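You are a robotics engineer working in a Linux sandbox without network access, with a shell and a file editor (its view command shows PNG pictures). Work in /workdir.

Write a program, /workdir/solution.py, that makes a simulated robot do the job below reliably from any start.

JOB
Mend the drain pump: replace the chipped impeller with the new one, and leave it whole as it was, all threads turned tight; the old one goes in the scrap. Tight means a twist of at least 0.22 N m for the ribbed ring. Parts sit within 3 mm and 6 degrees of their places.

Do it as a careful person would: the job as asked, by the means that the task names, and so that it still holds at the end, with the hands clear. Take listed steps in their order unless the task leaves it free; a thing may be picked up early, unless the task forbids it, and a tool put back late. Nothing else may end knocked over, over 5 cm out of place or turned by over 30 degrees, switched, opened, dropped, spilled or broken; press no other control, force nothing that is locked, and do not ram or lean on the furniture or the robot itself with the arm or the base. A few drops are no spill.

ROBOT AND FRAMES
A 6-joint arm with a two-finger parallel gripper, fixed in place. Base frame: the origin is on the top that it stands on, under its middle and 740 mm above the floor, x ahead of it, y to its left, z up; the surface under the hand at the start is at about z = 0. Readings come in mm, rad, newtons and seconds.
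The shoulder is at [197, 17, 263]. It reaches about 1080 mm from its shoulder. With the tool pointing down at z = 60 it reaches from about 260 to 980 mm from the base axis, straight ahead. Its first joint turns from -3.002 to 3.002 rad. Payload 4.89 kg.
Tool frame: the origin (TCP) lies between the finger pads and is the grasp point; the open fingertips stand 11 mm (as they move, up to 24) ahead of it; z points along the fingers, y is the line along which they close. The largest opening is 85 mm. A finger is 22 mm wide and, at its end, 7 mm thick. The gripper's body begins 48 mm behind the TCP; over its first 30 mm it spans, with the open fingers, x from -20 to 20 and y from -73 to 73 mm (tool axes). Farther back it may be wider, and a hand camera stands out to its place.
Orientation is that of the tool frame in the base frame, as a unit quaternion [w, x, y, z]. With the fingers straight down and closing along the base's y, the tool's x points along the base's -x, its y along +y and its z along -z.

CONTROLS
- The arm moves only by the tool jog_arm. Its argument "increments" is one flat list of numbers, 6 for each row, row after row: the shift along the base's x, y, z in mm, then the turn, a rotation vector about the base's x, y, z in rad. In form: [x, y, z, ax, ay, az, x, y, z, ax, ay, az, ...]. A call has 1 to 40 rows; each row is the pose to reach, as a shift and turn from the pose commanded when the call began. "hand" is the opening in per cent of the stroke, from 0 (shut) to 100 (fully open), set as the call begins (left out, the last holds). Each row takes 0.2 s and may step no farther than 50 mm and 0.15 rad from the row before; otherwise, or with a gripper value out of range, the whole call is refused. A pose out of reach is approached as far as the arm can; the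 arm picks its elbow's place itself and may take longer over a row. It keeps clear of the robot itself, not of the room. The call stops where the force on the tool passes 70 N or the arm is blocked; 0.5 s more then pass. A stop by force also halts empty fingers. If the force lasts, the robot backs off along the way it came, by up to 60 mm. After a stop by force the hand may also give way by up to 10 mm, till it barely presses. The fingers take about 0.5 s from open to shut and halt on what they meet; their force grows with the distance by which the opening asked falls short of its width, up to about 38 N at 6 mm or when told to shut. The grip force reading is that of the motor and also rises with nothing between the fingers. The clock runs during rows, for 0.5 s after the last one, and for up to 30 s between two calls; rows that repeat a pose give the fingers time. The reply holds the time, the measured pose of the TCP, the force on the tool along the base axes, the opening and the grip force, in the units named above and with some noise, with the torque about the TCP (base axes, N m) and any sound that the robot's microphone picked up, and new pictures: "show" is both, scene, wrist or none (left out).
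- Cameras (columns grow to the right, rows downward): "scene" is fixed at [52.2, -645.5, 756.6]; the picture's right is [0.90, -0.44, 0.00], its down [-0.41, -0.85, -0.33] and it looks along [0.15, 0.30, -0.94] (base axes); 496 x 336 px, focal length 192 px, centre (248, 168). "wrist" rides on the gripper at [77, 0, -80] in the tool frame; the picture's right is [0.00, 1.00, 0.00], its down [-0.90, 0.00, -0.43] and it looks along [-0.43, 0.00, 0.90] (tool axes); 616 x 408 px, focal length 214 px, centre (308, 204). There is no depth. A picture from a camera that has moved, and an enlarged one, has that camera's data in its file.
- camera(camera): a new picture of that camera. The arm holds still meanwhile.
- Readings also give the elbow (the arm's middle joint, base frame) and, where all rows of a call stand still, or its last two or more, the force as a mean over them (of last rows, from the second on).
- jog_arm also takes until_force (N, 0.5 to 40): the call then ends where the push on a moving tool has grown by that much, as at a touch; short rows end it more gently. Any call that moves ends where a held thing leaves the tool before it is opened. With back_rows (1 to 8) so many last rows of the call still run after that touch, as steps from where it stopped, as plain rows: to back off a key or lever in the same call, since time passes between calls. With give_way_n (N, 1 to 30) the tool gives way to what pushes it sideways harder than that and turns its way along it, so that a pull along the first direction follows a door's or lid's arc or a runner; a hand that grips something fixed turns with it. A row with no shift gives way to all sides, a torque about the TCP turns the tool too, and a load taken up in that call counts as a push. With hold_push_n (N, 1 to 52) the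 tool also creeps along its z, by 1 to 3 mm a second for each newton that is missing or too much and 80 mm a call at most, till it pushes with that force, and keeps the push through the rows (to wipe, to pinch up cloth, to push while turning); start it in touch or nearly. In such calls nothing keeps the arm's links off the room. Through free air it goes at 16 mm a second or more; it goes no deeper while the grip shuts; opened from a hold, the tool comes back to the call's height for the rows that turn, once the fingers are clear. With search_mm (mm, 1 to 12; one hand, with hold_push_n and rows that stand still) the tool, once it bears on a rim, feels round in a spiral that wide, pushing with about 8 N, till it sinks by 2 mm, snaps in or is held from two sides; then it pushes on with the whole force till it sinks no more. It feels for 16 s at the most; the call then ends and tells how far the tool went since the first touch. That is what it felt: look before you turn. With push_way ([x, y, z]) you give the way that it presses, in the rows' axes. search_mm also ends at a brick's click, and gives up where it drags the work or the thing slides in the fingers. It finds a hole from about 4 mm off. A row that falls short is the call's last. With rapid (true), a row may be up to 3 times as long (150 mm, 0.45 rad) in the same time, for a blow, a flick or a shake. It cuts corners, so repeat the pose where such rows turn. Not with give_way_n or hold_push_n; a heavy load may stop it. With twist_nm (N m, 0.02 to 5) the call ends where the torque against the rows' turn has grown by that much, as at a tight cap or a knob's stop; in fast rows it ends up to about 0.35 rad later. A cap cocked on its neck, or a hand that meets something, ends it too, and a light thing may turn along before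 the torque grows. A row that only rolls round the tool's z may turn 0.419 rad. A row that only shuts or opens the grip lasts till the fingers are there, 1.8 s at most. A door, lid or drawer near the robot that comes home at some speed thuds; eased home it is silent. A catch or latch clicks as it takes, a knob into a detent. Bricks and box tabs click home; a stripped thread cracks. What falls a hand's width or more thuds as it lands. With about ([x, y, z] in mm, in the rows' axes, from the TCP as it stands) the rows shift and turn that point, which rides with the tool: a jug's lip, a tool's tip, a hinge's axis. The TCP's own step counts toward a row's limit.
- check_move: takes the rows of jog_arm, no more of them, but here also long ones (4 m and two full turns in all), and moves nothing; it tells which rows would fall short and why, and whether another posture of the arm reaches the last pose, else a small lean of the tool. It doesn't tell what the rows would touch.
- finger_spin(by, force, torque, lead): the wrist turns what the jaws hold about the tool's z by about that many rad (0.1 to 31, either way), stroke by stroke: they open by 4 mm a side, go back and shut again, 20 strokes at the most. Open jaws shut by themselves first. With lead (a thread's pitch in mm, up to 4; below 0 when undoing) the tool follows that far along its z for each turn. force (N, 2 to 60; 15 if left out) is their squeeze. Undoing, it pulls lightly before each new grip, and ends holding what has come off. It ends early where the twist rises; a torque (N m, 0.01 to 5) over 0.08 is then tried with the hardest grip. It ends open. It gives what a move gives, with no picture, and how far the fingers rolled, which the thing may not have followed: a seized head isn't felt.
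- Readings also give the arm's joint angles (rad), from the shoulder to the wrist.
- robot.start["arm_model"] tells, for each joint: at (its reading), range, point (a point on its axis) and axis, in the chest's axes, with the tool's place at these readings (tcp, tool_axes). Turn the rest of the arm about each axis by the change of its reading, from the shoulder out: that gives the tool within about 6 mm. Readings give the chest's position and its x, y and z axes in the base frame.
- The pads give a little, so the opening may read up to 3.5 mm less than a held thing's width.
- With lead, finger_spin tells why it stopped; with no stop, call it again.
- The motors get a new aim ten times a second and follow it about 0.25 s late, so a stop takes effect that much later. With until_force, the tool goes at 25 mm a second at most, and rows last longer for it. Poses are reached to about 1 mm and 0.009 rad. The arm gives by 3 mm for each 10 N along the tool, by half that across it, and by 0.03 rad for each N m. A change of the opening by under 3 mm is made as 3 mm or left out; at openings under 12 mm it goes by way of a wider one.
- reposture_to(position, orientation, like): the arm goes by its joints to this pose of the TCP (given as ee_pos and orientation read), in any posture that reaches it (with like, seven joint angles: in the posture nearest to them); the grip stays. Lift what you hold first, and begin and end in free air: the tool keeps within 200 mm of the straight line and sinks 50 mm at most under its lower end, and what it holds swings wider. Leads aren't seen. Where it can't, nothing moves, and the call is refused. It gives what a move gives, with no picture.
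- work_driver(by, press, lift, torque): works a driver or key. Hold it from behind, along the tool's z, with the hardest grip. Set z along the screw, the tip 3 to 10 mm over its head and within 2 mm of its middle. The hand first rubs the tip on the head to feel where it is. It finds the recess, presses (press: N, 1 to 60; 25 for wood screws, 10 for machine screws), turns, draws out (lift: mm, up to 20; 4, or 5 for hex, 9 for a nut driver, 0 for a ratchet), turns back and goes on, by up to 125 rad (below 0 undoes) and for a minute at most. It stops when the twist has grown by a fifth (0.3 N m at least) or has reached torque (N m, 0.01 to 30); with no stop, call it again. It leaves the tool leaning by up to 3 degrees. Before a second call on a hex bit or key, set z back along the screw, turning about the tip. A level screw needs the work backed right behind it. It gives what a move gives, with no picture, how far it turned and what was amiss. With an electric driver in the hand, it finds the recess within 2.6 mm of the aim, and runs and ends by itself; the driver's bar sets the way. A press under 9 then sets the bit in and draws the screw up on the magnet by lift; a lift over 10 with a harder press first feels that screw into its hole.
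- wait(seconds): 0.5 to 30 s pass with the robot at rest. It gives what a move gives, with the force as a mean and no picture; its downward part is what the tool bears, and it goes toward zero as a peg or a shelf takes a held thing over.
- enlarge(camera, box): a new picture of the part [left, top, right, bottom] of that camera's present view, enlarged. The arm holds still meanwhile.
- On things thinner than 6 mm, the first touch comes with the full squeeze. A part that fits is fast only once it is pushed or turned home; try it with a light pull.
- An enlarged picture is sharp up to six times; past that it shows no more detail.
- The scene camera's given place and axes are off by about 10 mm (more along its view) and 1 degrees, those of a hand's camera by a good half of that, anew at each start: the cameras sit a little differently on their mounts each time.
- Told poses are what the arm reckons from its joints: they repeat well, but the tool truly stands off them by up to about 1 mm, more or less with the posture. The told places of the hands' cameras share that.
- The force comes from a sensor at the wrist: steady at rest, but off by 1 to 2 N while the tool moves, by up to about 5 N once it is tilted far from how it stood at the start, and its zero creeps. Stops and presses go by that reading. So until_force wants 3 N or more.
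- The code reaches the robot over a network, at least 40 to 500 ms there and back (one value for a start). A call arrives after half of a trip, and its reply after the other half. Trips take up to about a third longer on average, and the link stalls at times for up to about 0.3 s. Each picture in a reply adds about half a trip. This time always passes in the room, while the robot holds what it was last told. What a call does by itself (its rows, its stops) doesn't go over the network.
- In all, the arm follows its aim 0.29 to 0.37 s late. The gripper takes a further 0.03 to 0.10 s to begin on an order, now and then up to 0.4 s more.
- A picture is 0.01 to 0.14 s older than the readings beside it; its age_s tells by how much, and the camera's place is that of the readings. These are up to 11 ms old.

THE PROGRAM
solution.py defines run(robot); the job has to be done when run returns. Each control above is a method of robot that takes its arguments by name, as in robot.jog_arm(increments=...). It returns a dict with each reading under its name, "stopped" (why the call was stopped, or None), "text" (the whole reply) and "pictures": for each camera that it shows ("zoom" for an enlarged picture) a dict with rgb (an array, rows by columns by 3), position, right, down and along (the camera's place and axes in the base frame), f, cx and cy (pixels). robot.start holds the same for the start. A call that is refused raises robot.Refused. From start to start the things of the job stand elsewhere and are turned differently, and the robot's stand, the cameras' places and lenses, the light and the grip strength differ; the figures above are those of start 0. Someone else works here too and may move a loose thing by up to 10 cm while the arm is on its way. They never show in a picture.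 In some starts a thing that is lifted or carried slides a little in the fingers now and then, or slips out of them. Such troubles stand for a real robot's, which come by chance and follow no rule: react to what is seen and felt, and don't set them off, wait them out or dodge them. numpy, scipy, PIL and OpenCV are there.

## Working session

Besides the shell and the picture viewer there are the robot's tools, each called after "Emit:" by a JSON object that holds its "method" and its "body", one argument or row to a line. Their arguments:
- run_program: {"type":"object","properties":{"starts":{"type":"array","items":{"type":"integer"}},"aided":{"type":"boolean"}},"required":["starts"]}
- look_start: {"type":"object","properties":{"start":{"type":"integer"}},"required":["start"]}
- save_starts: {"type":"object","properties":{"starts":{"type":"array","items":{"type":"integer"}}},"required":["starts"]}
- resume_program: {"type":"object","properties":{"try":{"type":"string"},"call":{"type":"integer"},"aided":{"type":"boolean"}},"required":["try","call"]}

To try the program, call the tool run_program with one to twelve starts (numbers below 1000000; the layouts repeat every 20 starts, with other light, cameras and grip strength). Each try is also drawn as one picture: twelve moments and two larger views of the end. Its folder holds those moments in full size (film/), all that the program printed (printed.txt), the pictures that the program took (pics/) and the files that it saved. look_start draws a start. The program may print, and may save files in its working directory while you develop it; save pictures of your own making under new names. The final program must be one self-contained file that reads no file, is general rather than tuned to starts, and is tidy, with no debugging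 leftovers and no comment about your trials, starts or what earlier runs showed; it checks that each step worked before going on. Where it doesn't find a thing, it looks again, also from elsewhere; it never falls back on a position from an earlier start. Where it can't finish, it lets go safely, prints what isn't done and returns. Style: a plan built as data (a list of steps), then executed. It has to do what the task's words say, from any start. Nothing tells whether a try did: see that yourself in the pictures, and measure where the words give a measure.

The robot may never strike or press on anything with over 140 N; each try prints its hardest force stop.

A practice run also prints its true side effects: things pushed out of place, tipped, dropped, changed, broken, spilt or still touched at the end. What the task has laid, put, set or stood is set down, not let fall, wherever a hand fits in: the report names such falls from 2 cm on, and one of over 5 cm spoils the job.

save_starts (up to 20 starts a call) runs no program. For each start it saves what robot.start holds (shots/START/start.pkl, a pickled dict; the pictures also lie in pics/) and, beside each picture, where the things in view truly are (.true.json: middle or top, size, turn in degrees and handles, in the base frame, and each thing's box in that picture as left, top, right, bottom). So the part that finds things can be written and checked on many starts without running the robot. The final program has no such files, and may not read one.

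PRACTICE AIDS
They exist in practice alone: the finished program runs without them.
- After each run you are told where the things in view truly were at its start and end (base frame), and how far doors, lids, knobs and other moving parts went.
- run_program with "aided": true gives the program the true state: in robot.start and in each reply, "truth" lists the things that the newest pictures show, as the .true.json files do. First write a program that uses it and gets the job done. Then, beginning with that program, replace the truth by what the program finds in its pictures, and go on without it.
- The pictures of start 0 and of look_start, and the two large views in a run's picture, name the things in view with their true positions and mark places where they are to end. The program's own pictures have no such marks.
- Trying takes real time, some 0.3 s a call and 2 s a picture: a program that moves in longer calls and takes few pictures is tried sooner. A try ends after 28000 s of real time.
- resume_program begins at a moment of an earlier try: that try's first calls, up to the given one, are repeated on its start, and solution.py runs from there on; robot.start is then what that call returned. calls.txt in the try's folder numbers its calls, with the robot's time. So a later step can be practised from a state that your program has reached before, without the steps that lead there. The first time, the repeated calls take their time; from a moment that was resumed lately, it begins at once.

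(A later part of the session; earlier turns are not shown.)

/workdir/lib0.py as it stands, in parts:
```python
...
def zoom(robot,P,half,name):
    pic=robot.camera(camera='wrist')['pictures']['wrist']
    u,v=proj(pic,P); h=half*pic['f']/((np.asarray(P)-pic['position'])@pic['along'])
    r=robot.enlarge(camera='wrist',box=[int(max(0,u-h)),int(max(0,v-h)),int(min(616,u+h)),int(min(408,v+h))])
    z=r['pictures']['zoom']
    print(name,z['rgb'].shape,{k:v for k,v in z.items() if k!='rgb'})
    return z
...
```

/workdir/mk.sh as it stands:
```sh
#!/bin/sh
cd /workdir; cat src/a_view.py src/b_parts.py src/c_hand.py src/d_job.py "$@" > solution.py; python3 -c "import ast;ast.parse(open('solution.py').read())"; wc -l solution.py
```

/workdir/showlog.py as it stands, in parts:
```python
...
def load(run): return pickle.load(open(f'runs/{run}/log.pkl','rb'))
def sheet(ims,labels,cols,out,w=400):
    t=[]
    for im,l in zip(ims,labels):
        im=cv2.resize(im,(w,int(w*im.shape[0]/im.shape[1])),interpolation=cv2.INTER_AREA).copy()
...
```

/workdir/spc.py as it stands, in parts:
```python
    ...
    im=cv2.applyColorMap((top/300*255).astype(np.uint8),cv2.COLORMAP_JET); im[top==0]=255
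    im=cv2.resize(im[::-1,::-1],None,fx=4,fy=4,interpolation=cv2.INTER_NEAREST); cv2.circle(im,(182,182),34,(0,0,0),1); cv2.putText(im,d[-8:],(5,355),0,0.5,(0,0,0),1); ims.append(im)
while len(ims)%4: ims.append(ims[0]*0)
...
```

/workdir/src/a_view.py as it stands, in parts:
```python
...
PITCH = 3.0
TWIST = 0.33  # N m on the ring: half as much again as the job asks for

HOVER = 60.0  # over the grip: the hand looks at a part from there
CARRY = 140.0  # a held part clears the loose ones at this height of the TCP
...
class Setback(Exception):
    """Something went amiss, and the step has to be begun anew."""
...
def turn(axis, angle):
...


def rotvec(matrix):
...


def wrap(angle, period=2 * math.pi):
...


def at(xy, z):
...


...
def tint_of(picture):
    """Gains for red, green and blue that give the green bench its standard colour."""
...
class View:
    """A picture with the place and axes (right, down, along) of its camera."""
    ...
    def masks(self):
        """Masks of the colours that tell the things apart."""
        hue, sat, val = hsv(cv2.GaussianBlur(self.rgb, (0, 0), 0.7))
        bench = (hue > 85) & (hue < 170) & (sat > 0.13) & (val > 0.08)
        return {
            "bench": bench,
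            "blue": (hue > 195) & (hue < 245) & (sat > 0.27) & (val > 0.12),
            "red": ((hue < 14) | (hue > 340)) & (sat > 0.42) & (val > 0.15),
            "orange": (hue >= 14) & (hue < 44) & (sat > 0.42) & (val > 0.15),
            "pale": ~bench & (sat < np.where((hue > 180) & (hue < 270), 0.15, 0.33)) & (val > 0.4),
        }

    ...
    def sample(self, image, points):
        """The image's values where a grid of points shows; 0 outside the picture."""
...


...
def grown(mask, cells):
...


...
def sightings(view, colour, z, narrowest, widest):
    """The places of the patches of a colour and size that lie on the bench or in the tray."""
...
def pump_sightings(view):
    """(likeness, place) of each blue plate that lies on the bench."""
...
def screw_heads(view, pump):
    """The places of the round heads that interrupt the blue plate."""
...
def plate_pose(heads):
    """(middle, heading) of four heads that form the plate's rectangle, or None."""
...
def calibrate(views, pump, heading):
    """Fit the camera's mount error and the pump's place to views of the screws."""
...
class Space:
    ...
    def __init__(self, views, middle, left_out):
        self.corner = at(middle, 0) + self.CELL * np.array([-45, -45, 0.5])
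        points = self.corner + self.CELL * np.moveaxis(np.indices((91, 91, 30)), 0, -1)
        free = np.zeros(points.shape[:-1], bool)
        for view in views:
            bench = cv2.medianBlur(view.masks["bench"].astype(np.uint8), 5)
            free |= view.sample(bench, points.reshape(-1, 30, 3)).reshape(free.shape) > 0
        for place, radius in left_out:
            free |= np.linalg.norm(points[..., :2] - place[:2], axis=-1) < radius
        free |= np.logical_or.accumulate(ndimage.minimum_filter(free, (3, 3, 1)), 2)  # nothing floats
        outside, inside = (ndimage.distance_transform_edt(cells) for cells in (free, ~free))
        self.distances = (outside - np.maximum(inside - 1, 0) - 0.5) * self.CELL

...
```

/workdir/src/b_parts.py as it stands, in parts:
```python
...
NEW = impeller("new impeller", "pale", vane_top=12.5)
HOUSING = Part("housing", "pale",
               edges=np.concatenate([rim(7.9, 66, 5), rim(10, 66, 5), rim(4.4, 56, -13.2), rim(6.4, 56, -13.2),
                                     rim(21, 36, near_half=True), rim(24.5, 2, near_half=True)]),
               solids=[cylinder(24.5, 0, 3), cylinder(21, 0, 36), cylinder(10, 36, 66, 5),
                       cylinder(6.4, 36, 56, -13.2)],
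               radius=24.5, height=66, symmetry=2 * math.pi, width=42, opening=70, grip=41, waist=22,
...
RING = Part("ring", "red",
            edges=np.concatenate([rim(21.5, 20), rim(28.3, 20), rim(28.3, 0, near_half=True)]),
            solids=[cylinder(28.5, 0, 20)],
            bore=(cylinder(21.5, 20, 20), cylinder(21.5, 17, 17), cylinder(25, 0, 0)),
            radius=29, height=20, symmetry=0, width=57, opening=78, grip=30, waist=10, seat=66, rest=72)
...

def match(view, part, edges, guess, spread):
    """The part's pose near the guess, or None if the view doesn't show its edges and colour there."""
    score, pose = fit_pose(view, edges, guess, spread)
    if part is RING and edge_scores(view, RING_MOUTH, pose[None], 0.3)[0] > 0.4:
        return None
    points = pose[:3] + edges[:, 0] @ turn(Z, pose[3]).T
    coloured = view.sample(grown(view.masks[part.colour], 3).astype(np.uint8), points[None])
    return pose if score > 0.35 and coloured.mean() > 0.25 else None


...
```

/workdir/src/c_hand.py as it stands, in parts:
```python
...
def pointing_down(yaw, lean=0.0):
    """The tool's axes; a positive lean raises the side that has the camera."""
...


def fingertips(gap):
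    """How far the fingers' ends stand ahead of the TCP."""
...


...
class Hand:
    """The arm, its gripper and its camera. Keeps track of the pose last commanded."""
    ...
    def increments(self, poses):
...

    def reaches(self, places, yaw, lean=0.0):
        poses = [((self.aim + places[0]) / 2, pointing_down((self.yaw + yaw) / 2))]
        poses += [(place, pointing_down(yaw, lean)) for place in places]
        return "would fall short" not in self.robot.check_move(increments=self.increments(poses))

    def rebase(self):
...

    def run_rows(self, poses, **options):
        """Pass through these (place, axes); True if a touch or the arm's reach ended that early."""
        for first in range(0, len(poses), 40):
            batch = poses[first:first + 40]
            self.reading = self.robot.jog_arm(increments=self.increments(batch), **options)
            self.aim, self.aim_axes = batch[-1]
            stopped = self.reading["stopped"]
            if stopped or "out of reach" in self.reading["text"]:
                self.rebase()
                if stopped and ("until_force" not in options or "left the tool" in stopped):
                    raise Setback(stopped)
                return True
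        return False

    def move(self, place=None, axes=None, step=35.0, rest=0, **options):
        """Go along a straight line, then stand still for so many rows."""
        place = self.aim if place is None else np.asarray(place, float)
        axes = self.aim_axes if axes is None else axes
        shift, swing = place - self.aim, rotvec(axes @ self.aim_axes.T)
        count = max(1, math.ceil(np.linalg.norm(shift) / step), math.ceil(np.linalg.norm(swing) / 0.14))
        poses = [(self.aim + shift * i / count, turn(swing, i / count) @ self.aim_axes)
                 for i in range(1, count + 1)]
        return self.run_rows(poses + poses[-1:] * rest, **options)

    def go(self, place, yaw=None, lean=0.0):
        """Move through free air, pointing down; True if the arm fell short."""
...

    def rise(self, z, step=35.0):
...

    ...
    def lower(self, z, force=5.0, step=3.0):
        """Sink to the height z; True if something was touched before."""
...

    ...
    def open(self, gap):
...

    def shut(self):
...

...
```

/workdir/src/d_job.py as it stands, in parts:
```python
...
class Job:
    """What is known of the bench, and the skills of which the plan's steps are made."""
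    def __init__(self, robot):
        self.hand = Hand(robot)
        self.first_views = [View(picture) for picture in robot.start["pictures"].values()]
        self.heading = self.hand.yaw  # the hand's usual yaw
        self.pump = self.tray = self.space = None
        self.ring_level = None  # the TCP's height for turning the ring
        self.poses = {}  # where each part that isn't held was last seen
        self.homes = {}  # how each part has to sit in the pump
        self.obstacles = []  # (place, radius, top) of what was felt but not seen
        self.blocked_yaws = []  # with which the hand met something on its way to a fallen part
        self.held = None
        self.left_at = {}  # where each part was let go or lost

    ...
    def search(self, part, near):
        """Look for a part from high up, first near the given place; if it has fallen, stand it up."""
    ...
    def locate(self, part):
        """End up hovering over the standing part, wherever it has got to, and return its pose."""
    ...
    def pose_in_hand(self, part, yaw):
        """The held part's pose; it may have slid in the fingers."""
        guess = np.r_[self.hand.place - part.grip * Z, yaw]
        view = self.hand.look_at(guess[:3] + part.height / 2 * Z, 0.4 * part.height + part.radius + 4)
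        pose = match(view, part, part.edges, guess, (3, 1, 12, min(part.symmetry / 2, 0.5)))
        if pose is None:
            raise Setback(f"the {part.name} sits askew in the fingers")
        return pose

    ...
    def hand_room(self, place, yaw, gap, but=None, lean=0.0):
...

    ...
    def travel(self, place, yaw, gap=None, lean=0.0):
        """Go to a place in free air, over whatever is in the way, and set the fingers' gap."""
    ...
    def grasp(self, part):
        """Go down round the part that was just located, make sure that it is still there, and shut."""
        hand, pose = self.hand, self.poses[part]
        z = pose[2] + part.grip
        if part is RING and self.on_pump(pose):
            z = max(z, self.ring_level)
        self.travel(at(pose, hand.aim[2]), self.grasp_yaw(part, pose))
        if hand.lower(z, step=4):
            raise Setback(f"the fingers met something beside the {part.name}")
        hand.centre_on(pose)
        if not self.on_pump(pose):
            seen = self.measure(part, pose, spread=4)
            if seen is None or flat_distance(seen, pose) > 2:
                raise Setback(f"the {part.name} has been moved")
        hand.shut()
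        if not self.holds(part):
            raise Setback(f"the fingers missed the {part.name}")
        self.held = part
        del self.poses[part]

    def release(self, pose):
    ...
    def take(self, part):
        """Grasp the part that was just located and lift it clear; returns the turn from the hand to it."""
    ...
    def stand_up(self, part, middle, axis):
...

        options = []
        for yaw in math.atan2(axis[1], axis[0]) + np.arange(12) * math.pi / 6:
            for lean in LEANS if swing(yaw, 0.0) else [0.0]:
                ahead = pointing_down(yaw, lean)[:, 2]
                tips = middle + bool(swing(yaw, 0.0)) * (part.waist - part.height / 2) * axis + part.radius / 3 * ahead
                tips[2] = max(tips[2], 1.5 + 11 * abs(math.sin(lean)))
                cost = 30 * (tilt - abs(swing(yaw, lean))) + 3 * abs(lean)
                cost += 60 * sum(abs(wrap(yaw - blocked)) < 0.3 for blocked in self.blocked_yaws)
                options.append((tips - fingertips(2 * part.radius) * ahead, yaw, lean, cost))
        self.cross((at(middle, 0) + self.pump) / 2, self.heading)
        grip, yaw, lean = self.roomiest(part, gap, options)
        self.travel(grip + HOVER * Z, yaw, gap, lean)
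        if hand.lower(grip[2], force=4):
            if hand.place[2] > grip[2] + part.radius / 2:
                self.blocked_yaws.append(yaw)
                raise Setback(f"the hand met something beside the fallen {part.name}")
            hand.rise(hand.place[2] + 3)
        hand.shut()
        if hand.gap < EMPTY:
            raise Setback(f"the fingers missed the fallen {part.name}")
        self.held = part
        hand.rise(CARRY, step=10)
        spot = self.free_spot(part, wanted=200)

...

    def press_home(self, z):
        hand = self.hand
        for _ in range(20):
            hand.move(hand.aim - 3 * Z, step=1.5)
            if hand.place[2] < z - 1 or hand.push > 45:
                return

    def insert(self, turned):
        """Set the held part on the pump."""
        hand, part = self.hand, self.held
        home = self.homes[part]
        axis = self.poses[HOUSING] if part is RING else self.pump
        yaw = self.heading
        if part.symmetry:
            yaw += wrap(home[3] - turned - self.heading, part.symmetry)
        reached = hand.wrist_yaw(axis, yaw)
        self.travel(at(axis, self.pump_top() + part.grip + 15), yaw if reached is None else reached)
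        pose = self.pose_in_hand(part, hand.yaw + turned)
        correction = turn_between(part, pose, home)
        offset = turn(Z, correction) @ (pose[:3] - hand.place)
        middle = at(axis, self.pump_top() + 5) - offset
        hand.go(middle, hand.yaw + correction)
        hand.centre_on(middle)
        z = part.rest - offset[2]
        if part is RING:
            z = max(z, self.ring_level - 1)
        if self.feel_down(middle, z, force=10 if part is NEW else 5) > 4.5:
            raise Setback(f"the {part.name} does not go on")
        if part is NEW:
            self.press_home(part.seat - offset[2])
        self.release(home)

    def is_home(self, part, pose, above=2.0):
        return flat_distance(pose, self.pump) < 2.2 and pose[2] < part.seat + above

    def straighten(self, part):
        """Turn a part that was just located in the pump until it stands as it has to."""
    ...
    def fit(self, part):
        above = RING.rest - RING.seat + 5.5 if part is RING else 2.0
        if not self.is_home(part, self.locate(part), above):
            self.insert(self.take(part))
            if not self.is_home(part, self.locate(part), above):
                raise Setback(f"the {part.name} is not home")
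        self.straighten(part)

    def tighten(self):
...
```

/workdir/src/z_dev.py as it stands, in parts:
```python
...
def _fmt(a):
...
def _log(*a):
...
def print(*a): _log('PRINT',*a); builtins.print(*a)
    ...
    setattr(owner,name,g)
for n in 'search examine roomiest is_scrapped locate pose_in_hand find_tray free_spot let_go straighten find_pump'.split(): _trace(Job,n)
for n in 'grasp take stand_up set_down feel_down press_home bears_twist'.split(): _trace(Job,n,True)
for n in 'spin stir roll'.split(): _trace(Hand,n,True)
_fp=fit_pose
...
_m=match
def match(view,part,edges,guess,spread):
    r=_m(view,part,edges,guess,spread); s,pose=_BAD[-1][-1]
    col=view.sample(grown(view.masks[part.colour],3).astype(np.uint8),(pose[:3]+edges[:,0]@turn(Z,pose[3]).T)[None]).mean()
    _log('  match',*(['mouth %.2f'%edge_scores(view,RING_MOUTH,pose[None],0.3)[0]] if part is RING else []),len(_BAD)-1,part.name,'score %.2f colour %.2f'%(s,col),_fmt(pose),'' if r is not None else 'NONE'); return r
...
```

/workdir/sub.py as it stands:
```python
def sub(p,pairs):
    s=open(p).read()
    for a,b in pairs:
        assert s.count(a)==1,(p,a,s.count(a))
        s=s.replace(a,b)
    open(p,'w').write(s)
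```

View /tmp/s.png

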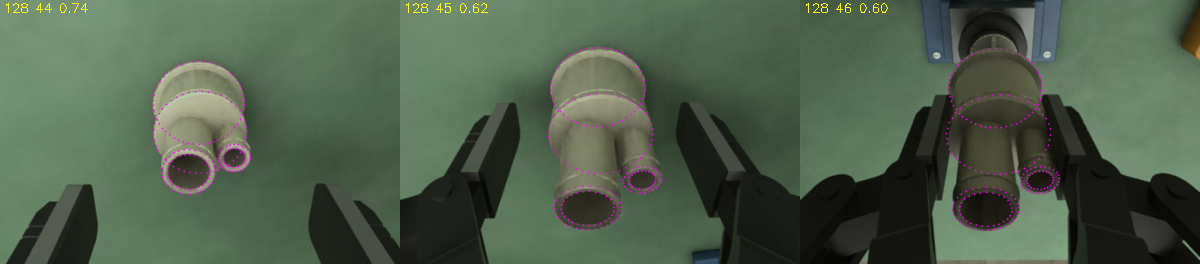

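```bash
cd /workdir; python3 - <<'E'
import glob,re,collections,numpy as np
S=collections.defaultdict(list)
for f in glob.glob('runs/0[123]*/dev.txt'):
    for l in open(f):
        m=re.search(r'match (?:mouth (\S+) )?\d+ (.*) score (\S+) colour (\S+) \[(.*)\] ?(NONE)?',l)
        if not m: continue
        z=float(m[5].split(',')[2]); 
        where='bench' if z<10 else 'hand' if z>100 else 'pump'
        S[m[2],where,bool(m[6])].append((float(m[3]),float(m[4]),z,float(m[1] or 0)))
for k in sorted(S):
    a=np.array(S[k]); p=lambda c:np.percentile(a[:,c],[0,5,50,95,100]).round(2).tolist()
    print(k,len(a),'score',p(0),'col',p(1)[:3],*(['z',p(2)] if k[1]=='pump' and not k[2] else []),*(['mouth',p(3)[2:]] if k[0]=='ring' else []))
E
grep -h press_home runs/0[123]*/dev.txt | sed 's/.*press_home (\([0-9.]*\)).*, \([0-9.]*\)\] yaw.*Fz \([-0-9.]*\).*/\1 \2 \3/' | awk '{printf "%.1f/%.0f ", $2-$1, $3}'
```

```text
('chipped impeller', 'bench', False) 72 score [0.52, 0.54, 0.58, 0.74, 0.77] col [0.74, 0.93, 0.98]
('chipped impeller', 'bench', True) 35 score [0.04, 0.08, 0.2, 0.25, 0.31] col [0.0, 0.0, 0.42]
('chipped impeller', 'pump', False) 50 score [0.49, 0.59, 0.6, 0.62, 0.63] col [0.86, 0.99, 1.0] z [81.9, 82.62, 83.5, 85.23, 96.54]
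('chipped impeller', 'pump', True) 2 score [0.28, 0.28, 0.29, 0.29, 0.29] col [0.0, 0.0, 0.0]
('housing', 'bench', False) 151 score [0.35, 0.57, 0.75, 0.79, 0.81] col [0.46, 0.71, 0.96]
('housing', 'bench', True) 87 score [0.07, 0.13, 0.24, 0.32, 0.34] col [0.03, 0.23, 0.69]
('housing', 'hand', False) 24 score [0.47, 0.48, 0.63, 0.65, 0.67] col [0.35, 0.39, 0.72]
('housing', 'hand', True) 1 score [0.6, 0.6, 0.6, 0.6, 0.6] col [0.08, 0.08, 0.08]
('housing', 'pump', False) 173 score [0.64, 0.65, 0.71, 0.8, 0.82] col [0.8, 0.81, 0.82] z [76.44, 76.82, 77.25, 77.68, 78.59]
('housing', 'pump', True) 10 score [0.23, 0.23, 0.26, 0.29, 0.3] col [0.0, 0.09, 0.29]
('new impeller', 'bench', False) 179 score [0.36, 0.65, 0.71, 0.76, 0.81] col [0.6, 0.89, 0.99]
('new impeller', 'bench', True) 37 score [0.04, 0.05, 0.21, 0.29, 0.33] col [0.0, 0.0, 0.61]
('new impeller', 'hand', False) 40 score [0.39, 0.42, 0.45, 0.49, 0.5] col [0.33, 0.4, 0.66]
('new impeller', 'hand', True) 1 score [0.32, 0.32, 0.32, 0.32, 0.32] col [0.18, 0.18, 0.18]
('new impeller', 'pump', False) 48 score [0.5, 0.58, 0.7, 0.74, 0.75] col [0.95, 0.97, 1.0] z [83.73, 84.06, 85.15, 88.7, 91.2]
('new impeller', 'pump', True) 12 score [0.1, 0.16, 0.27, 0.28, 0.28] col [0.0, 0.04, 0.11]
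('ring', 'bench', False) 141 score [0.43, 0.56, 0.72, 0.75, 0.79] col [0.72, 0.87, 0.95] mouth [0.03, 0.07, 0.39]
('ring', 'bench', True) 54 score [0.02, 0.04, 0.32, 0.63, 0.65] col [0.0, 0.0, 0.76] mouth [0.38, 0.74, 0.76]
('ring', 'hand', False) 22 score [0.67, 0.68, 0.71, 0.73, 0.74] col [0.97, 0.98, 0.99] mouth [0.05, 0.08, 0.09]
('ring', 'pump', False) 161 score [0.49, 0.52, 0.58, 0.62, 0.67] col [0.54, 0.54, 0.56] z [64.16, 64.87, 66.28, 72.47, 73.78] mouth [0.07, 0.12, 0.15]
('ring', 'pump', True) 1 score [0.41, 0.41, 0.41, 0.41, 0.41] col [0.0, 0.0, 0.0] mouth [0.15, 0.15, 0.15]
-1.0/35 -1.4/30 -1.1/33 -1.4/22 -0.7/50 0.1/48 -1.9/27 -1.8/38 -2.2/30 -0.8/51 -1.9/31 -1.5/30 -1.8/22 -1.5/35 -3.1/32 -2.6/32 -2.3/36 -1.6/29 -1.3/23 -1.8/33 -1.1/28 -1.5/39 -1.8/30 -1.0/33 -1.2/30 -1.3/26 -1.1/27 -2.2/31 -0.8/47 -1.5/24 -1.2/23 -3.0/26 -2.8/26 -1.5/30 -2.8/27 -2.6/29 -1.2/23 -1.1/30 
```

```bash
cd /workdir; python3 - <<'E'
import glob,re,collections,numpy as np
R=[];N=[]
for f in sorted(glob.glob('runs/0[123]*/dev.txt')):
    t=open(f).read()
    old=re.search(r'locate \(chipped impeller\)\s+-> \[(.*)\]',t)
    s=t.split('===== fit (new impeller)')
    if len(s)>1 and old:
        s=s[1].split('=====')[0]; y=float(old[1].split(',')[3])
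        for m in re.finditer(r'press_home.*\n(?:.*match.*\n).*locate \(new impeller\)\s+-> \[(.*)\]',s):
            p=list(map(float,m[1].split(','))); N.append('%.1f/%.0f'%(p[2],np.degrees((p[3]-y+np.pi/4)%(np.pi/2)-np.pi/4)))
        if ' roll ' in s: print(f,'roll',re.findall(r' roll (.*?) ->',s))
    s=t.split('===== tighten')
    if len(s)>1: R+= [float(m.split(',')[2]) for m in re.findall(r'locate \(ring\)\s+-> \[(.*)\]',s[1])]
    m=re.search(r'locate \(ring\)\s+-> \[(.*)\]',t)
    if m: R.append(float(m[1].split(',')[2]))
print(' '.join(N)); print(np.percentile(R,[0,5,50,95,100]),len(R))
E
```

```text
runs/030_start132/dev.txt roll ['(-0.20) (2)']
85.2/0 84.8/1 85.1/1 84.2/1 84.7/1 85.1/-1 85.1/1 84.8/0 84.7/-1 85.3/0 85.1/0 84.7/-1 84.7/-1 85.1/1 83.7/-1 84.0/-1 84.4/-1 85.2/-1 84.4/-1 84.5/-1 85.4/0 84.5/0 85.2/1 84.1/1 84.0/1 85.3/0 85.0/0 86.2/1 86.5/0 86.9/10 86.4/1 86.7/-3 86.5/-1 85.7/11 84.9/0
[64.16   64.6095 65.88   67.12   67.59  ] 72
```

```bash
cd /workdir; cat > /tmp/e.py <<'E'
import sys; sys.path.insert(0,'/workdir')
from sub import sub
sub('src/a_view.py',[
('''        return {
            "bench": bench,''','''        drab = ~bench & (sat < np.where((hue > 180) & (hue < 270), 0.15, 0.33))
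        return {
            "bench": bench,'''),
('''            "pale": ~bench & (sat < np.where((hue > 180) & (hue < 270), 0.15, 0.33)) & (val > 0.4),
''','''            "pale": drab & (val > 0.4),
            "shaded pale": drab & (val > 0.15),
'''),
('np.array([-45, -45, 0.5])','np.array([-60, -60, 0.5])'),
('np.indices((91, 91, 30))','np.indices((121, 121, 30))'),
])
sub('src/b_parts.py',[
('def match(view, part, edges, guess, spread):','def match(view, part, edges, guess, spread, least=0.35):'),
('''    coloured = view.sample(grown(view.masks[part.colour], 3).astype(np.uint8), points[None])
    return pose if score > 0.35 and coloured.mean() > 0.25 else None
''','''    mask = view.masks["shaded pale" if part.colour == "pale" else part.colour]
    coloured = view.sample(grown(mask, 3).astype(np.uint8), points[None])
    return pose if score > least and coloured.mean() > 0.25 else None
'''),
])
sub('src/c_hand.py',[
('''        poses = [((self.aim + places[0]) / 2, pointing_down((self.yaw + yaw) / 2))]
        poses += [(place, pointing_down(yaw, lean)) for place in places]
        return "would fall short" not in self.robot.check_move(increments=self.increments(poses))
''','''        swing = rotvec(pointing_down(yaw, lean) @ self.aim_axes.T)
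        if abs(swing[2] - (yaw - self.yaw)) > math.pi:  # the wrist has to go the long way round
            swing *= 1 - 2 * math.pi / np.linalg.norm(swing)
        rows = [np.r_[place - self.aim, swing] for place in places]
        return "would fall short" not in self.robot.check_move(increments=np.ravel(rows).tolist())
'''),
('''            batch = poses[first:first + 40]
            self.reading = self.robot.jog_arm(increments=self.increments(batch), **options)
            self.aim, self.aim_axes = batch[-1]
            stopped = self.reading["stopped"]
            if stopped or "out of reach" in self.reading["text"]:
                self.rebase()
''','''            before, batch = (self.aim, self.aim_axes), poses[first:first + 40]
            self.reading = self.robot.jog_arm(increments=self.increments(batch), **options)
            self.aim, self.aim_axes = batch[-1]
            stopped = self.reading["stopped"]
            if stopped or "out of reach" in self.reading["text"]:
                self.rebase()
                if stopped and "blocked" in stopped:
                    self.reading = self.robot.jog_arm(increments=self.increments(self.line(*before)[:40]))
                    self.rebase()
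'''),
('''    def move(self, place=None, axes=None, step=35.0, rest=0, **options):
        """Go along a straight line, then stand still for so many rows."""
        place = self.aim if place is None else np.asarray(place, float)
        axes = self.aim_axes if axes is None else axes
        shift, swing = place - self.aim, rotvec(axes @ self.aim_axes.T)
        count = max(1, math.ceil(np.linalg.norm(shift) / step), math.ceil(np.linalg.norm(swing) / 0.14))
        poses = [(self.aim + shift * i / count, turn(swing, i / count) @ self.aim_axes)
                 for i in range(1, count + 1)]
        return''','''    def line(self, place, axes, step=35.0):
        """The poses on the straight way to this one."""
        shift, swing = place - self.aim, rotvec(axes @ self.aim_axes.T)
        count = max(1, math.ceil(np.linalg.norm(shift) / step), math.ceil(np.linalg.norm(swing) / 0.14))
        return [(self.aim + shift * i / count, turn(swing, i / count) @ self.aim_axes) for i in range(1, count + 1)]

    def move(self, place=None, axes=None, step=35.0, rest=0, **options):
        """Go along a straight line, then stand still for so many rows."""
        poses = self.line(self.aim if place is None else place, self.aim_axes if axes is None else axes, step)
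        return'''),
])
sub('src/d_job.py',[
('self.blocked_yaws = []  # with which the hand met something on its way to a fallen part','self.tried_yaws = []  # with which the hand did not get hold of a fallen part'),
('min(part.symmetry / 2, 0.5)))','min(part.symmetry / 2, 0.5)), least=0.28)'),
('sum(abs(wrap(yaw - blocked)) < 0.3 for blocked in self.blocked_yaws)','sum(abs(wrap(yaw - tried)) < 0.3 for tried in self.tried_yaws)'),
('cost += 60 * sum','cost += 150 * sum'),
('''        self.travel(grip + HOVER * Z, yaw, gap, lean)
''','''        self.tried_yaws.append(yaw)
        self.travel(grip + HOVER * Z, yaw, gap, lean)
'''),
('''                self.blocked_yaws.append(yaw)
''',''),
('''        self.held = part
        hand.rise(CARRY, step=10)
''','''        self.held, self.tried_yaws = part, []
        hand.rise(CARRY, step=10)
'''),
('''    def press_home(self, z):
        hand = self.hand
        for _ in range(20):
            hand.move(hand.aim - 3 * Z, step=1.5)
            if hand.place[2] < z - 1 or hand.push > 45:
                return
''','''    def press(self, z):
        """Push straight down until the height z or the full force is reached."""
        hand = self.hand
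        for _ in range(20):
            hand.move(hand.aim - 3 * Z, step=1.5)
            if hand.place[2] < z or hand.push > PUSH:
                return

    def impeller_is_fast(self):
        """Push on the impeller's hub with the shut fingertips, and feel how high it then sits."""
        hand = self.hand
        level = NEW.seat + NEW.height + fingertips(0)
        hand.shut()
        hand.go(at(self.pump, level + 16))
        hand.lower(level - 3, step=2)
        self.press(level - 3)
        fast = abs(hand.place[2] - level) < 2
        hand.rise(level + HOVER)
        hand.open(NEW.opening)
        return fast
'''),
('self.press_home(part.seat - offset[2])','self.press(part.seat - offset[2])'),
('def is_home(self, part, pose, above=2.0):','def is_home(self, part, pose, above=3.0):'),
('''        above = RING.rest - RING.seat + 5.5 if part is RING else 2.0
        if not self.is_home(part, self.locate(part), above):
            self.insert(self.take(part))
            if not self.is_home(part, self.locate(part), above):
                raise Setback(f"the {part.name} is not home")
        self.straighten(part)
''','''        above = {NEW: 8.0, HOUSING: 3.0, RING: RING.rest - RING.seat + 5.5}[part]
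        if not self.is_home(part, self.locate(part), above):
            self.insert(self.take(part))
            if not self.is_home(part, self.locate(part), above):
                raise Setback(f"the {part.name} is not home")
        self.straighten(part)
        if part is NEW and not self.impeller_is_fast():
            self.locate(part)
            self.take(part)
            raise Setback(f"the {part.name} does not go down on its seat")
'''),
])
sub('src/a_view.py',[('''TWIST = 0.33''','''PUSH = 45.0  # N on the impeller
TWIST = 0.33''')])
sub('src/z_dev.py',[('feel_down press_home bears_twist','feel_down press impeller_is_fast bears_twist'),
('def match(view,part,edges,guess,spread):\n    r=_m(view,part,edges,guess,spread)','def match(view,part,edges,guess,spread,**k):\n    r=_m(view,part,edges,guess,spread,**k)'),
('grown(view.masks[part.colour],3)','grown(view.masks["shaded pale" if part.colour=="pale" else part.colour],3)'),
("for n in 'search examine roomiest","for n in 'search examine"),
("for n in 'spin stir roll'","""_rm=Job.roomiest
def _rm2(self,part,gap,options):
    r=_rm(self,part,gap,options)
    if r[2] or len(options)>12: _log('roomiest',_fmt(r),'room %.0f'%self.hand_room(r[0],r[1],gap,part,r[2]))
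    return r
Job.roomiest=_rm2
for n in 'spin stir roll'"""),
])
sub('spc.py',[('fx=4,fy=4','fx=3,fy=3'),('(182,182),34','(181,181),25')])
E
python3 /tmp/e.py; cat > src/x_reach.py <<'E'


def run(robot):
    h=Hand(robot); p=np.array([255.,-500,300]); h.go(p,0.0)
    for start in (0.0,-4.0,1.2):
        h.go(p,start); print('from',round(h.yaw,2),[(y,h.reaches([p-100*Z],y),h.reaches([p-100*Z],y,0.87),h.reaches([p-100*Z],y,-0.52)) for y in (-4.6,-3.7,-3.1,-2.0,0.0,1.4,2.2)])
        print(h.reading['joint angles'])
E
./mk.sh src/x_reach.py
```

```text
1250 solution.py
```

Emit:
{"method": "run_program", "body": {
  "starts": [123]
}}

```text
start 123: the program ran to its end; ended at 25 s after 69 calls; force stops 0; side effects: none; picture: runs/031_start123/film.png
truly, at the start (base frame, mm): new impeller middle [149.0, -558.0, 12.0], turned 122.0 degrees; pump housing middle [255.0, -500.0, 111.0], turned -90.0 degrees; ribbed ring middle [255.0, -500.0, 76.0], turned -90.0 degrees; scrap top [119.0, -666.0, 4.0], turned -165.0 degrees; scrap tray middle [119.0, -666.0, 13.0], turned -165.0 degrees; drain pump leaflet middle [534.0, -632.0, 133.0], turned -69.0 degrees
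truly, at the end (base frame, mm): new impeller middle [149.0, -558.0, 12.0], turned 122.0 degrees; pump housing middle [255.0, -500.0, 111.0], turned -90.0 degrees; ribbed ring middle [255.0, -500.0, 76.0], turned -90.0 degrees; scrap top [119.0, -666.0, 4.0], turned -165.0 degrees; scrap tray middle [119.0, -666.0, 13.0], turned -165.0 degrees; drain pump leaflet middle [534.0, -632.0, 133.0], turned -69.0 degrees
from 0.0 [(-4.6, False, False, False), (-3.7, True, True, True), (-3.1, True, True, True), (-2.0, True, True, True), (0.0, True, True, True), (1.4, True, True, True), (2.2, False, False, False)]
[-1.45, 0.129, 0.0, 1.815, 1.944, 1.571, -1.45]
from -4.0 [(-4.6, False, False, False), (-3.7, True, True, True), (-3.1, True, True, True), (-2.0, True, True, True), (0.0, True, True, True), (1.4, True, False, True), (2.2, False, False, False)]
[-1.45, 0.129, 0.0, 1.815, 1.944, 1.573, 2.553]
from 1.2 [(-4.6, False, False, False), (-3.7, True, False, True), (-3.1, True, True, True), (-2.0, True, True, True), (0.0, True, True, True), (1.4, True, True, True), (2.2, False, False, False)]
[-1.45, 0.131, 0.0, 1.812, 1.939, 1.571, -2.649]
```

```bash
cd /workdir; cat > /tmp/e.py <<'E'
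import sys; sys.path.insert(0,'/workdir')
from sub import sub
sub('src/c_hand.py',[('''            stopped = self.reading["stopped"]
            if stopped or "out of reach" in self.reading["text"]:
                self.rebase()
                if stopped and "blocked" in stopped:
                    self.reading = self.robot.jog_arm(increments=self.increments(self.line(*before)[:40]))
                    self.rebase()
                if stopped and ("until_force" not in options or "left the tool" in stopped):
                    raise Setback(stopped)
                return True
''','''            stopped = self.reading["stopped"] or ""
            if stopped or "out of reach" in self.reading["text"]:
                self.rebase()
                if "blocked" in stopped:
                    self.reading = self.robot.jog_arm(increments=self.increments(self.line(*before)[:40]))
                    self.rebase()
                if "blocked" in stopped or "left the tool" in stopped or (stopped and "until_force" not in options):
                    raise Setback(stopped)
                return True
''')])
E
python3 /tmp/e.py; ./mk.sh src/z_dev.py
```

```text
1310 solution.py
```

Emit:
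{"method": "run_program", "body": {
  "starts": [140,141,142,143,144,145,146,147,148,149]
}}

```text
start 140: the program ran to its end; ended at 543 s after 257 calls; force stops 0; side effects: none; picture: runs/032_start140/film.png
truly, at the start (base frame, mm): new impeller middle [295.0, -825.0, 12.0], turned -141.0 degrees; pump housing middle [255.0, -600.0, 111.0], turned -90.0 degrees; ribbed ring middle [255.0, -600.0, 76.0], turned -90.0 degrees; scrap top [161.0, -838.0, 4.0], turned -97.0 degrees
truly, at the end (base frame, mm): pump housing middle [255.0, -600.0, 111.0], turned -91.0 degrees; ribbed ring middle [255.0, -600.0, 76.0], turned -153.0 degrees; chipped impeller middle [162.0, -837.0, 16.0], turned -179.0 degrees; scrap top [161.0, -838.0, 4.0], turned -97.0 degrees; drain pump leaflet middle [516.0, -635.0, 133.0], turned -78.0 degrees; scrap tray middle [161.0, -838.0, 13.0], turned -97.0 degrees
The pump is mended.

start 141: the program ran to its end; ended at 567 s after 274 calls; force stops 0; side effects: none; picture: runs/032_start141/film.png
truly, at the start (base frame, mm): new impeller middle [198.0, -656.0, 12.0], turned 72.0 degrees; pump housing middle [305.0, -550.0, 111.0], turned -90.0 degrees; ribbed ring middle [305.0, -550.0, 76.0], turned -90.0 degrees; scrap top [353.0, -783.0, 4.0], turned -91.0 degrees
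truly, at the end (base frame, mm): pump housing middle [304.0, -550.0, 111.0], turned -90.0 degrees; ribbed ring middle [305.0, -550.0, 76.0], turned -155.0 degrees; chipped impeller middle [354.0, -782.0, 16.0], turned -179.0 degrees; scrap top [353.0, -783.0, 4.0], turned -91.0 degrees; drain pump leaflet middle [580.0, -674.0, 133.0], turned -103.0 degrees; scrap tray middle [353.0, -783.0, 13.0], turned -91.0 degrees
Setback: the ring has been moved
The pump is mended.

start 142: the program ran to its end; ended at 28 s after 51 calls; force stops 0; side effects: none; picture: runs/032_start142/film.png
truly, at the start (base frame, mm): new impeller middle [96.0, -674.0, 12.0], turned -58.0 degrees; pump housing middle [205.0, -550.0, 111.0], turned -90.0 degrees; ribbed ring middle [205.0, -550.0, 76.0], turned -90.0 degrees; scrap top [209.0, -831.0, 4.0], turned -121.0 degrees
truly, at the end (base frame, mm): new impeller middle [96.0, -674.0, 12.0], turned -58.0 degrees; pump housing middle [205.0, -550.0, 111.0], turned -90.0 degrees; ribbed ring middle [205.0, -550.0, 76.0], turned -90.0 degrees; scrap top [209.0, -831.0, 4.0], turned -121.0 degrees
Could not look over the bench: the scrap tray is not to be seen
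Not done: look over the bench; unscrew the ring and put it aside; lift the housing off and put it aside; pull the chipped impeller off and put it in the scrap; push the new impeller on; put the housing back; put the ring back; turn the ring tight; take the hand away

start 143: the program ran to its end; ended at 464 s after 264 calls; force stops 0; side effects: none; picture: runs/032_start143/film.png
truly, at the start (base frame, mm): new impeller middle [149.0, -558.0, 12.0], turned 122.0 degrees; pump housing middle [255.0, -500.0, 111.0], turned -90.0 degrees; ribbed ring middle [255.0, -500.0, 76.0], turned -90.0 degrees; scrap top [119.0, -666.0, 4.0], turned -165.0 degrees; drain pump leaflet middle [534.0, -632.0, 133.0], turned -69.0 degrees; scrap tray middle [119.0, -666.0, 13.0], turned -165.0 degrees
truly, at the end (base frame, mm): pump housing middle [255.0, -500.0, 111.0], turned -91.0 degrees; ribbed ring middle [255.0, -500.0, 76.0], turned -156.0 degrees; chipped impeller middle [132.0, -662.0, 16.0], turned -90.0 degrees; scrap top [119.0, -666.0, 4.0], turned -165.0 degrees; drain pump leaflet middle [534.0, -632.0, 133.0], turned -69.0 degrees; scrap tray middle [119.0, -666.0, 13.0], turned -165.0 degrees
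The pump is mended.

start 144: the program ran to its end; ended at 522 s after 381 calls; force stops 0; side effects: none; picture: runs/032_start144/film.png
truly, at the start (base frame, mm): new impeller middle [215.0, -543.0, 12.0], turned 112.0 degrees; pump housing middle [305.0, -450.0, 111.0], turned -90.0 degrees; ribbed ring middle [305.0, -450.0, 76.0], turned -90.0 degrees; scrap top [355.0, -724.0, 4.0], turned 14.0 degrees
truly, at the end (base frame, mm): pump housing middle [305.0, -450.0, 111.0], turned -89.0 degrees; ribbed ring middle [305.0, -450.0, 76.0], turned -154.0 degrees; chipped impeller middle [354.0, -724.0, 16.0], turned -60.0 degrees; scrap top [355.0, -724.0, 4.0], turned 14.0 degrees; drain pump leaflet middle [551.0, -381.0, 133.0], turned -72.0 degrees; scrap tray middle [355.0, -724.0, 13.0], turned 14.0 degrees
Setback: stopped in row 15: the held thing left the tool; the commanded pose is now the measured one
The pump is mended.

start 145: the program ran to its end; ended at 496 s after 293 calls; force stops 0; side effects: none; picture: runs/032_start145/film.png
truly, at the start (base frame, mm): new impeller middle [310.0, -581.0, 12.0], turned -139.0 degrees; pump housing middle [255.0, -400.0, 111.0], turned -90.0 degrees; ribbed ring middle [255.0, -400.0, 76.0], turned -90.0 degrees; scrap top [247.0, -761.0, 4.0], turned -97.0 degrees; drain pump leaflet middle [515.0, -481.0, 133.0], turned -71.0 degrees; scrap tray middle [247.0, -761.0, 13.0], turned -97.0 degrees
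truly, at the end (base frame, mm): pump housing middle [254.0, -400.0, 111.0], turned -90.0 degrees; ribbed ring middle [255.0, -400.0, 76.0], turned -154.0 degrees; chipped impeller middle [247.0, -763.0, 16.0], turned -180.0 degrees; scrap top [247.0, -761.0, 4.0], turned -97.0 degrees; drain pump leaflet middle [515.0, -481.0, 133.0], turned -71.0 degrees
The pump is mended.

start 146: the program ran to its end; ended at 544 s after 267 calls; force stops 0; side effects: none; picture: runs/032_start146/film.png
truly, at the start (base frame, mm): new impeller middle [365.0, -739.0, 12.0], turned 166.0 degrees; pump housing middle [305.0, -600.0, 111.0], turned -90.0 degrees; ribbed ring middle [305.0, -600.0, 76.0], turned -90.0 degrees; scrap top [284.0, -884.0, 4.0], turned -90.0 degrees; drain pump leaflet middle [576.0, -493.0, 133.0], turned -79.0 degrees
truly, at the end (base frame, mm): pump housing middle [305.0, -600.0, 111.0], turned -90.0 degrees; ribbed ring middle [305.0, -600.0, 76.0], turned -152.0 degrees; chipped impeller middle [285.0, -885.0, 16.0], turned -180.0 degrees; scrap top [284.0, -884.0, 4.0], turned -90.0 degrees; drain pump leaflet middle [576.0, -493.0, 133.0], turned -79.0 degrees; scrap tray middle [284.0, -884.0, 13.0], turned -90.0 degrees
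The pump is mended.

start 147: the program ran to its end; ended at 557 s after 290 calls; force stops 0; side effects: none; picture: runs/032_start147/film.png
truly, at the start (base frame, mm): new impeller middle [320.0, -348.0, 12.0], turned 179.0 degrees; pump housing middle [255.0, -450.0, 111.0], turned -90.0 degrees; ribbed ring middle [255.0, -450.0, 76.0], turned -90.0 degrees; scrap top [214.0, -785.0, 4.0], turned -90.0 degrees; drain pump leaflet middle [502.0, -441.0, 133.0], turned -95.0 degrees
truly, at the end (base frame, mm): pump housing middle [255.0, -450.0, 111.0], turned -90.0 degrees; ribbed ring middle [255.0, -450.0, 76.0], turned -150.0 degrees; chipped impeller middle [215.0, -785.0, 16.0], turned -119.0 degrees; scrap top [214.0, -785.0, 4.0], turned -90.0 degrees; drain pump leaflet middle [502.0, -441.0, 133.0], turned -95.0 degrees
Setback: the fingers met something beside the ring
The pump is mended.

start 148: the program ran to its end; ended at 503 s after 272 calls; force stops 0; side effects: none; picture: runs/032_start148/film.png
truly, at the start (base frame, mm): new impeller middle [238.0, -632.0, 12.0], turned -29.0 degrees; pump housing middle [305.0, -500.0, 111.0], turned -90.0 degrees; ribbed ring middle [305.0, -500.0, 76.0], turned -90.0 degrees; scrap top [311.0, -762.0, 4.0], turned -98.0 degrees; drain pump leaflet middle [575.0, -602.0, 133.0], turned -110.0 degrees
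truly, at the end (base frame, mm): pump housing middle [305.0, -500.0, 111.0], turned -91.0 degrees; ribbed ring middle [305.0, -500.0, 76.0], turned -150.0 degrees; chipped impeller middle [311.0, -763.0, 16.0], turned -179.0 degrees; scrap top [311.0, -762.0, 4.0], turned -98.0 degrees; drain pump leaflet middle [575.0, -602.0, 133.0], turned -110.0 degrees; scrap tray middle [311.0, -762.0, 13.0], turned -98.0 degrees
The pump is mended.

start 149: the program ran to its end; ended at 542 s after 276 calls; force stops 0; side effects: none; picture: runs/032_start149/film.png
truly, at the start (base frame, mm): new impeller middle [278.0, -713.0, 12.0], turned -153.0 degrees; pump housing middle [255.0, -550.0, 111.0], turned -90.0 degrees; ribbed ring middle [255.0, -550.0, 76.0], turned -90.0 degrees; scrap top [263.0, -884.0, 4.0], turned -94.0 degrees
truly, at the end (base frame, mm): pump housing middle [255.0, -551.0, 111.0], turned -90.0 degrees; ribbed ring middle [255.0, -550.0, 76.0], turned 166.0 degrees; chipped impeller middle [263.0, -884.0, 16.0], turned -119.0 degrees; scrap top [263.0, -884.0, 4.0], turned -94.0 degrees; drain pump leaflet middle [538.0, -668.0, 133.0], turned -104.0 degrees
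Setback: the ring has been moved
The pump is mended.
```

```bash
cd /workdir; cat runs/032_start142/dev.txt | cut -c1-160; ls runs/032_start142/pics | grep -v json | tr '\n' ' '; grep find_tray runs/032_start143/dev.txt; cat > /tmp/v.py <<'E'
import sys,glob,json,cv2,numpy as np
sys.path.insert(0,'/workdir')
exec(open('/workdir/src/a_view.py').read()); from showlog import sheet
fs=sorted(glob.glob(sys.argv[1]+'/pics/*wrist.png'))[int(sys.argv[2]):int(sys.argv[3])]
ims=[];lab=[]
for f in fs:
    p=json.load(open(f[:-4]+'.json')); p['rgb']=cv2.imread(f)[...,::-1].copy()
    if 'f' not in p: print(p.keys()); break
    v=View(p); im=np.clip(v.rgb*255,0,255).astype(np.uint8); m=im.copy(); m[v.masks['orange']]=(255,0,255); m[v.masks['red']]=(255,0,0); m[v.masks['bench']]=(0,90,0)
    ims+=[im,m]; lab+=[f[-16:],str(v.tint)]; print(f[-16:],tint_of(p).round(2),sightings(v,'orange',24,60,250))
sheet(ims,lab,4,'/tmp/s.png',320)
E
python3 /tmp/v.py runs/032_start142 7 11
```

```text
   0 ===== find_pump ()
  12 find_pump ()  -> None
  12 ===== survey ()
  27 find_tray ([2723.56, -611.42, 0.0]) RAISES Trouble('the scrap tray is not to be seen')
  27 PRINT Could not look over the bench: the scrap tray is not to be seen
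  27 PRINT Not done: look over the bench; unscrew the ring and put it aside; lift the housing off and put it aside; pull the chipped impeller off and put it in 
  27 let_go ()  -> None
000_scene.png 000_wrist.png 002_wrist.png 005_wrist.png 006_zoom.png 009_zoom.png 013_zoom.png 016_zoom.png 018_zoom.png 020_zoom.png 023_zoom.png 025_zoom.png 027_wrist.png 030_wrist.png 032_wrist.png 034_wrist.png 036_wrist.png 038_wrist.png 040_wrist.png 043_wrist.png 045_wrist.png 047_wrist.png 049_wrist.png 051_wrist.png 053_wrist.png 056_wrist.png   38 find_tray ([255.09, -499.8, 0.0])  -> [154.01, -656.35, 0.0]
 205 find_tray ([154.01, -656.35, 0.0],140.00)  -> [132.82, -662.51, 0.0]
 221  find_tray ([132.82, -662.51, 0.0])  -> [119.32, -666.43, 0.0]
cs/036_wrist.png [0.85 0.92 0.89] []
cs/038_wrist.png [0.8  0.86 0.83] []
cs/040_wrist.png [0.76 0.82 0.8 ] []
cs/043_wrist.png [0.78 0.84 0.82] []
```

```bash
cd /workdir; python3 - <<'E'
import glob,json,cv2,numpy as np
exec(open('/workdir/src/a_view.py').read()); from showlog import sheet
ims=[];lab=[];views=[]
for f in sorted(glob.glob('runs/032_start142/pics/*zoom.png')):
    p=json.load(open(f[:-4]+'.json')); p['rgb']=cv2.imread(f)[...,::-1].copy(); v=View(p); views.append(v)
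    h=screw_heads(v,np.array([205.,-550,0])); print(f[-12:],np.round(p['position']),round(p['f']),np.round(h,1)[:,:2].tolist() if h else '')
    ims.append(p['rgb']); lab.append(f[-12:])
sheet(ims,lab,4,'/tmp/s.png',320)
pl=plate_pose(np.array(screw_heads(views[0],np.array([205.,-550,0])))); print(pl); print(calibrate(views[1:],*pl))
E
```

```text
006_zoom.png [-355. -485.  554.] 1245 [[171.8, -504.6], [172.9, -614.8], [241.3, -504.6], [242.6, -614.6]]
009_zoom.png [-354. -484.  554.] 2123 [[172.1, -504.7], [173.2, -615.0], [241.8, -504.7], [243.1, -614.8]]
013_zoom.png [-354. -484.  554.] 2123 [[172.0, -504.8], [173.2, -615.0], [241.7, -504.8], [243.0, -614.9]]
016_zoom.png [-354. -484.  554.] 2123 [[172.1, -504.7], [173.2, -615.0], [241.8, -504.7], [243.1, -614.8]]
018_zoom.png [-354. -484.  554.] 2123 [[172.0, -504.7], [173.1, -614.9], [241.7, -504.8], [243.0, -614.8]]
020_zoom.png [-354. -484.  554.] 2123 [[172.1, -504.7], [173.2, -615.0], [241.8, -504.7], [243.1, -614.8]]
023_zoom.png [-354. -484.  554.] 2123 [[172.1, -504.8], [173.2, -615.0], [241.8, -504.8], [243.1, -614.9]]
025_zoom.png [-354. -484.  554.] 2123 [[172.1, -504.7], [173.2, -615.0], [241.9, -504.7], [243.1, -614.9]]
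(array([ 207.14970472, -559.6787051 ,    0.        ]), 0.01712435637243681)
(array([ 4.40640931e+02,  2.35096520e+03,  1.12200772e+03, -3.33939779e-03,
       -4.12929743e-02,  1.09995035e-01]), array([2806.07717776, -203.27388545,    0.        ]), np.float64(-0.11666986946623392))
```

View /tmp/s.png

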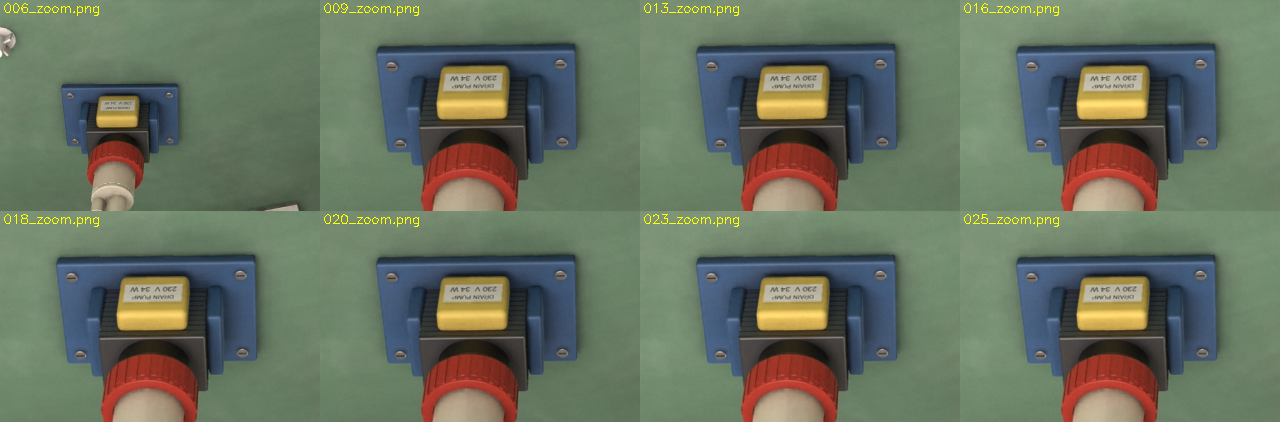

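```bash
cd /workdir; head -12 runs/032_start142/calls.txt | tr '\n' ';'; python3 - <<'E'
import glob,json,cv2,numpy as np
exec(open('/workdir/src/a_view.py').read()); from showlog import sheet
ims=[];lab=[]
for f in sorted(glob.glob('runs/032_start142/pics/*.png'))[:4]:
    p=json.load(open(f[:-4]+'.json')); p['rgb']=cv2.imread(f)[...,::-1].copy(); v=View(p)
    print(f[-13:],np.round(p['position']),np.round(p['along'],2),[(round(a,2),b.round().tolist()) for a,b in pump_sightings(v)])
    ims.append(p['rgb']); lab.append(f[-13:])
sheet(ims,lab,4,'/tmp/s.png',320)
for f in sorted(glob.glob('runs/032_start142/pics/*wrist.json'))[3:]: print(np.round(json.load(open(f))['position']).tolist(),end=' ')
E
```

```text
1 0.9 s jog_arm;2 0.9 s camera;3 1.8 s jog_arm;4 2.6 s jog_arm;5 2.7 s camera;6 2.8 s enlarge;7 3.7 s jog_arm;8 4.5 s jog_arm;9 4.6 s enlarge;10 5.5 s jog_arm;11 6.3 s jog_arm;12 6.3 s enlarge;000_scene.png [ 212. -502.  758.] [-0.54 -0.16 -0.83] [(np.float64(1.19), [204.0, -549.0, 0.0])]
000_wrist.png [-357. -485.  554.] [ 0.43 -0.   -0.9 ] [(np.float64(1.15), [197.0, -605.0, 0.0]), (np.float64(1.17), [196.0, -516.0, 0.0])]
002_wrist.png [-354. -485.  554.] [ 0.43 -0.   -0.9 ] [(np.float64(1.14), [197.0, -606.0, 0.0]), (np.float64(1.16), [197.0, -516.0, 0.0])]
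005_wrist.png [-355. -485.  554.] [ 0.43 -0.   -0.9 ] [(np.float64(1.13), [196.0, -605.0, 0.0]), (np.float64(1.14), [195.0, -517.0, 0.0])]
[-354.0, -484.0, 554.0] [-354.0, -484.0, 554.0] [-354.0, -484.0, 554.0] [-354.0, -484.0, 554.0] [-354.0, -484.0, 554.0] [-354.0, -484.0, 554.0] [-354.0, -484.0, 554.0] [-354.0, -484.0, 554.0] [-354.0, -484.0, 554.0] [-354.0, -484.0, 554.0] [-354.0, -484.0, 554.0] [-354.0, -484.0, 554.0] [-354.0, -484.0, 554.0] [-354.0, -484.0, 554.0] 
```

View /tmp/s.png

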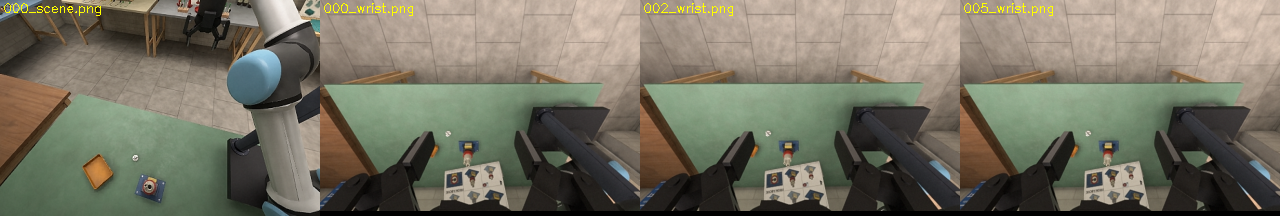

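Emit:
{"method": "save_starts", "body": {
  "starts": [142]
}}

```text
shots/142: start.pkl, pics/000_scene.true.json, pics/000_wrist.true.json
```

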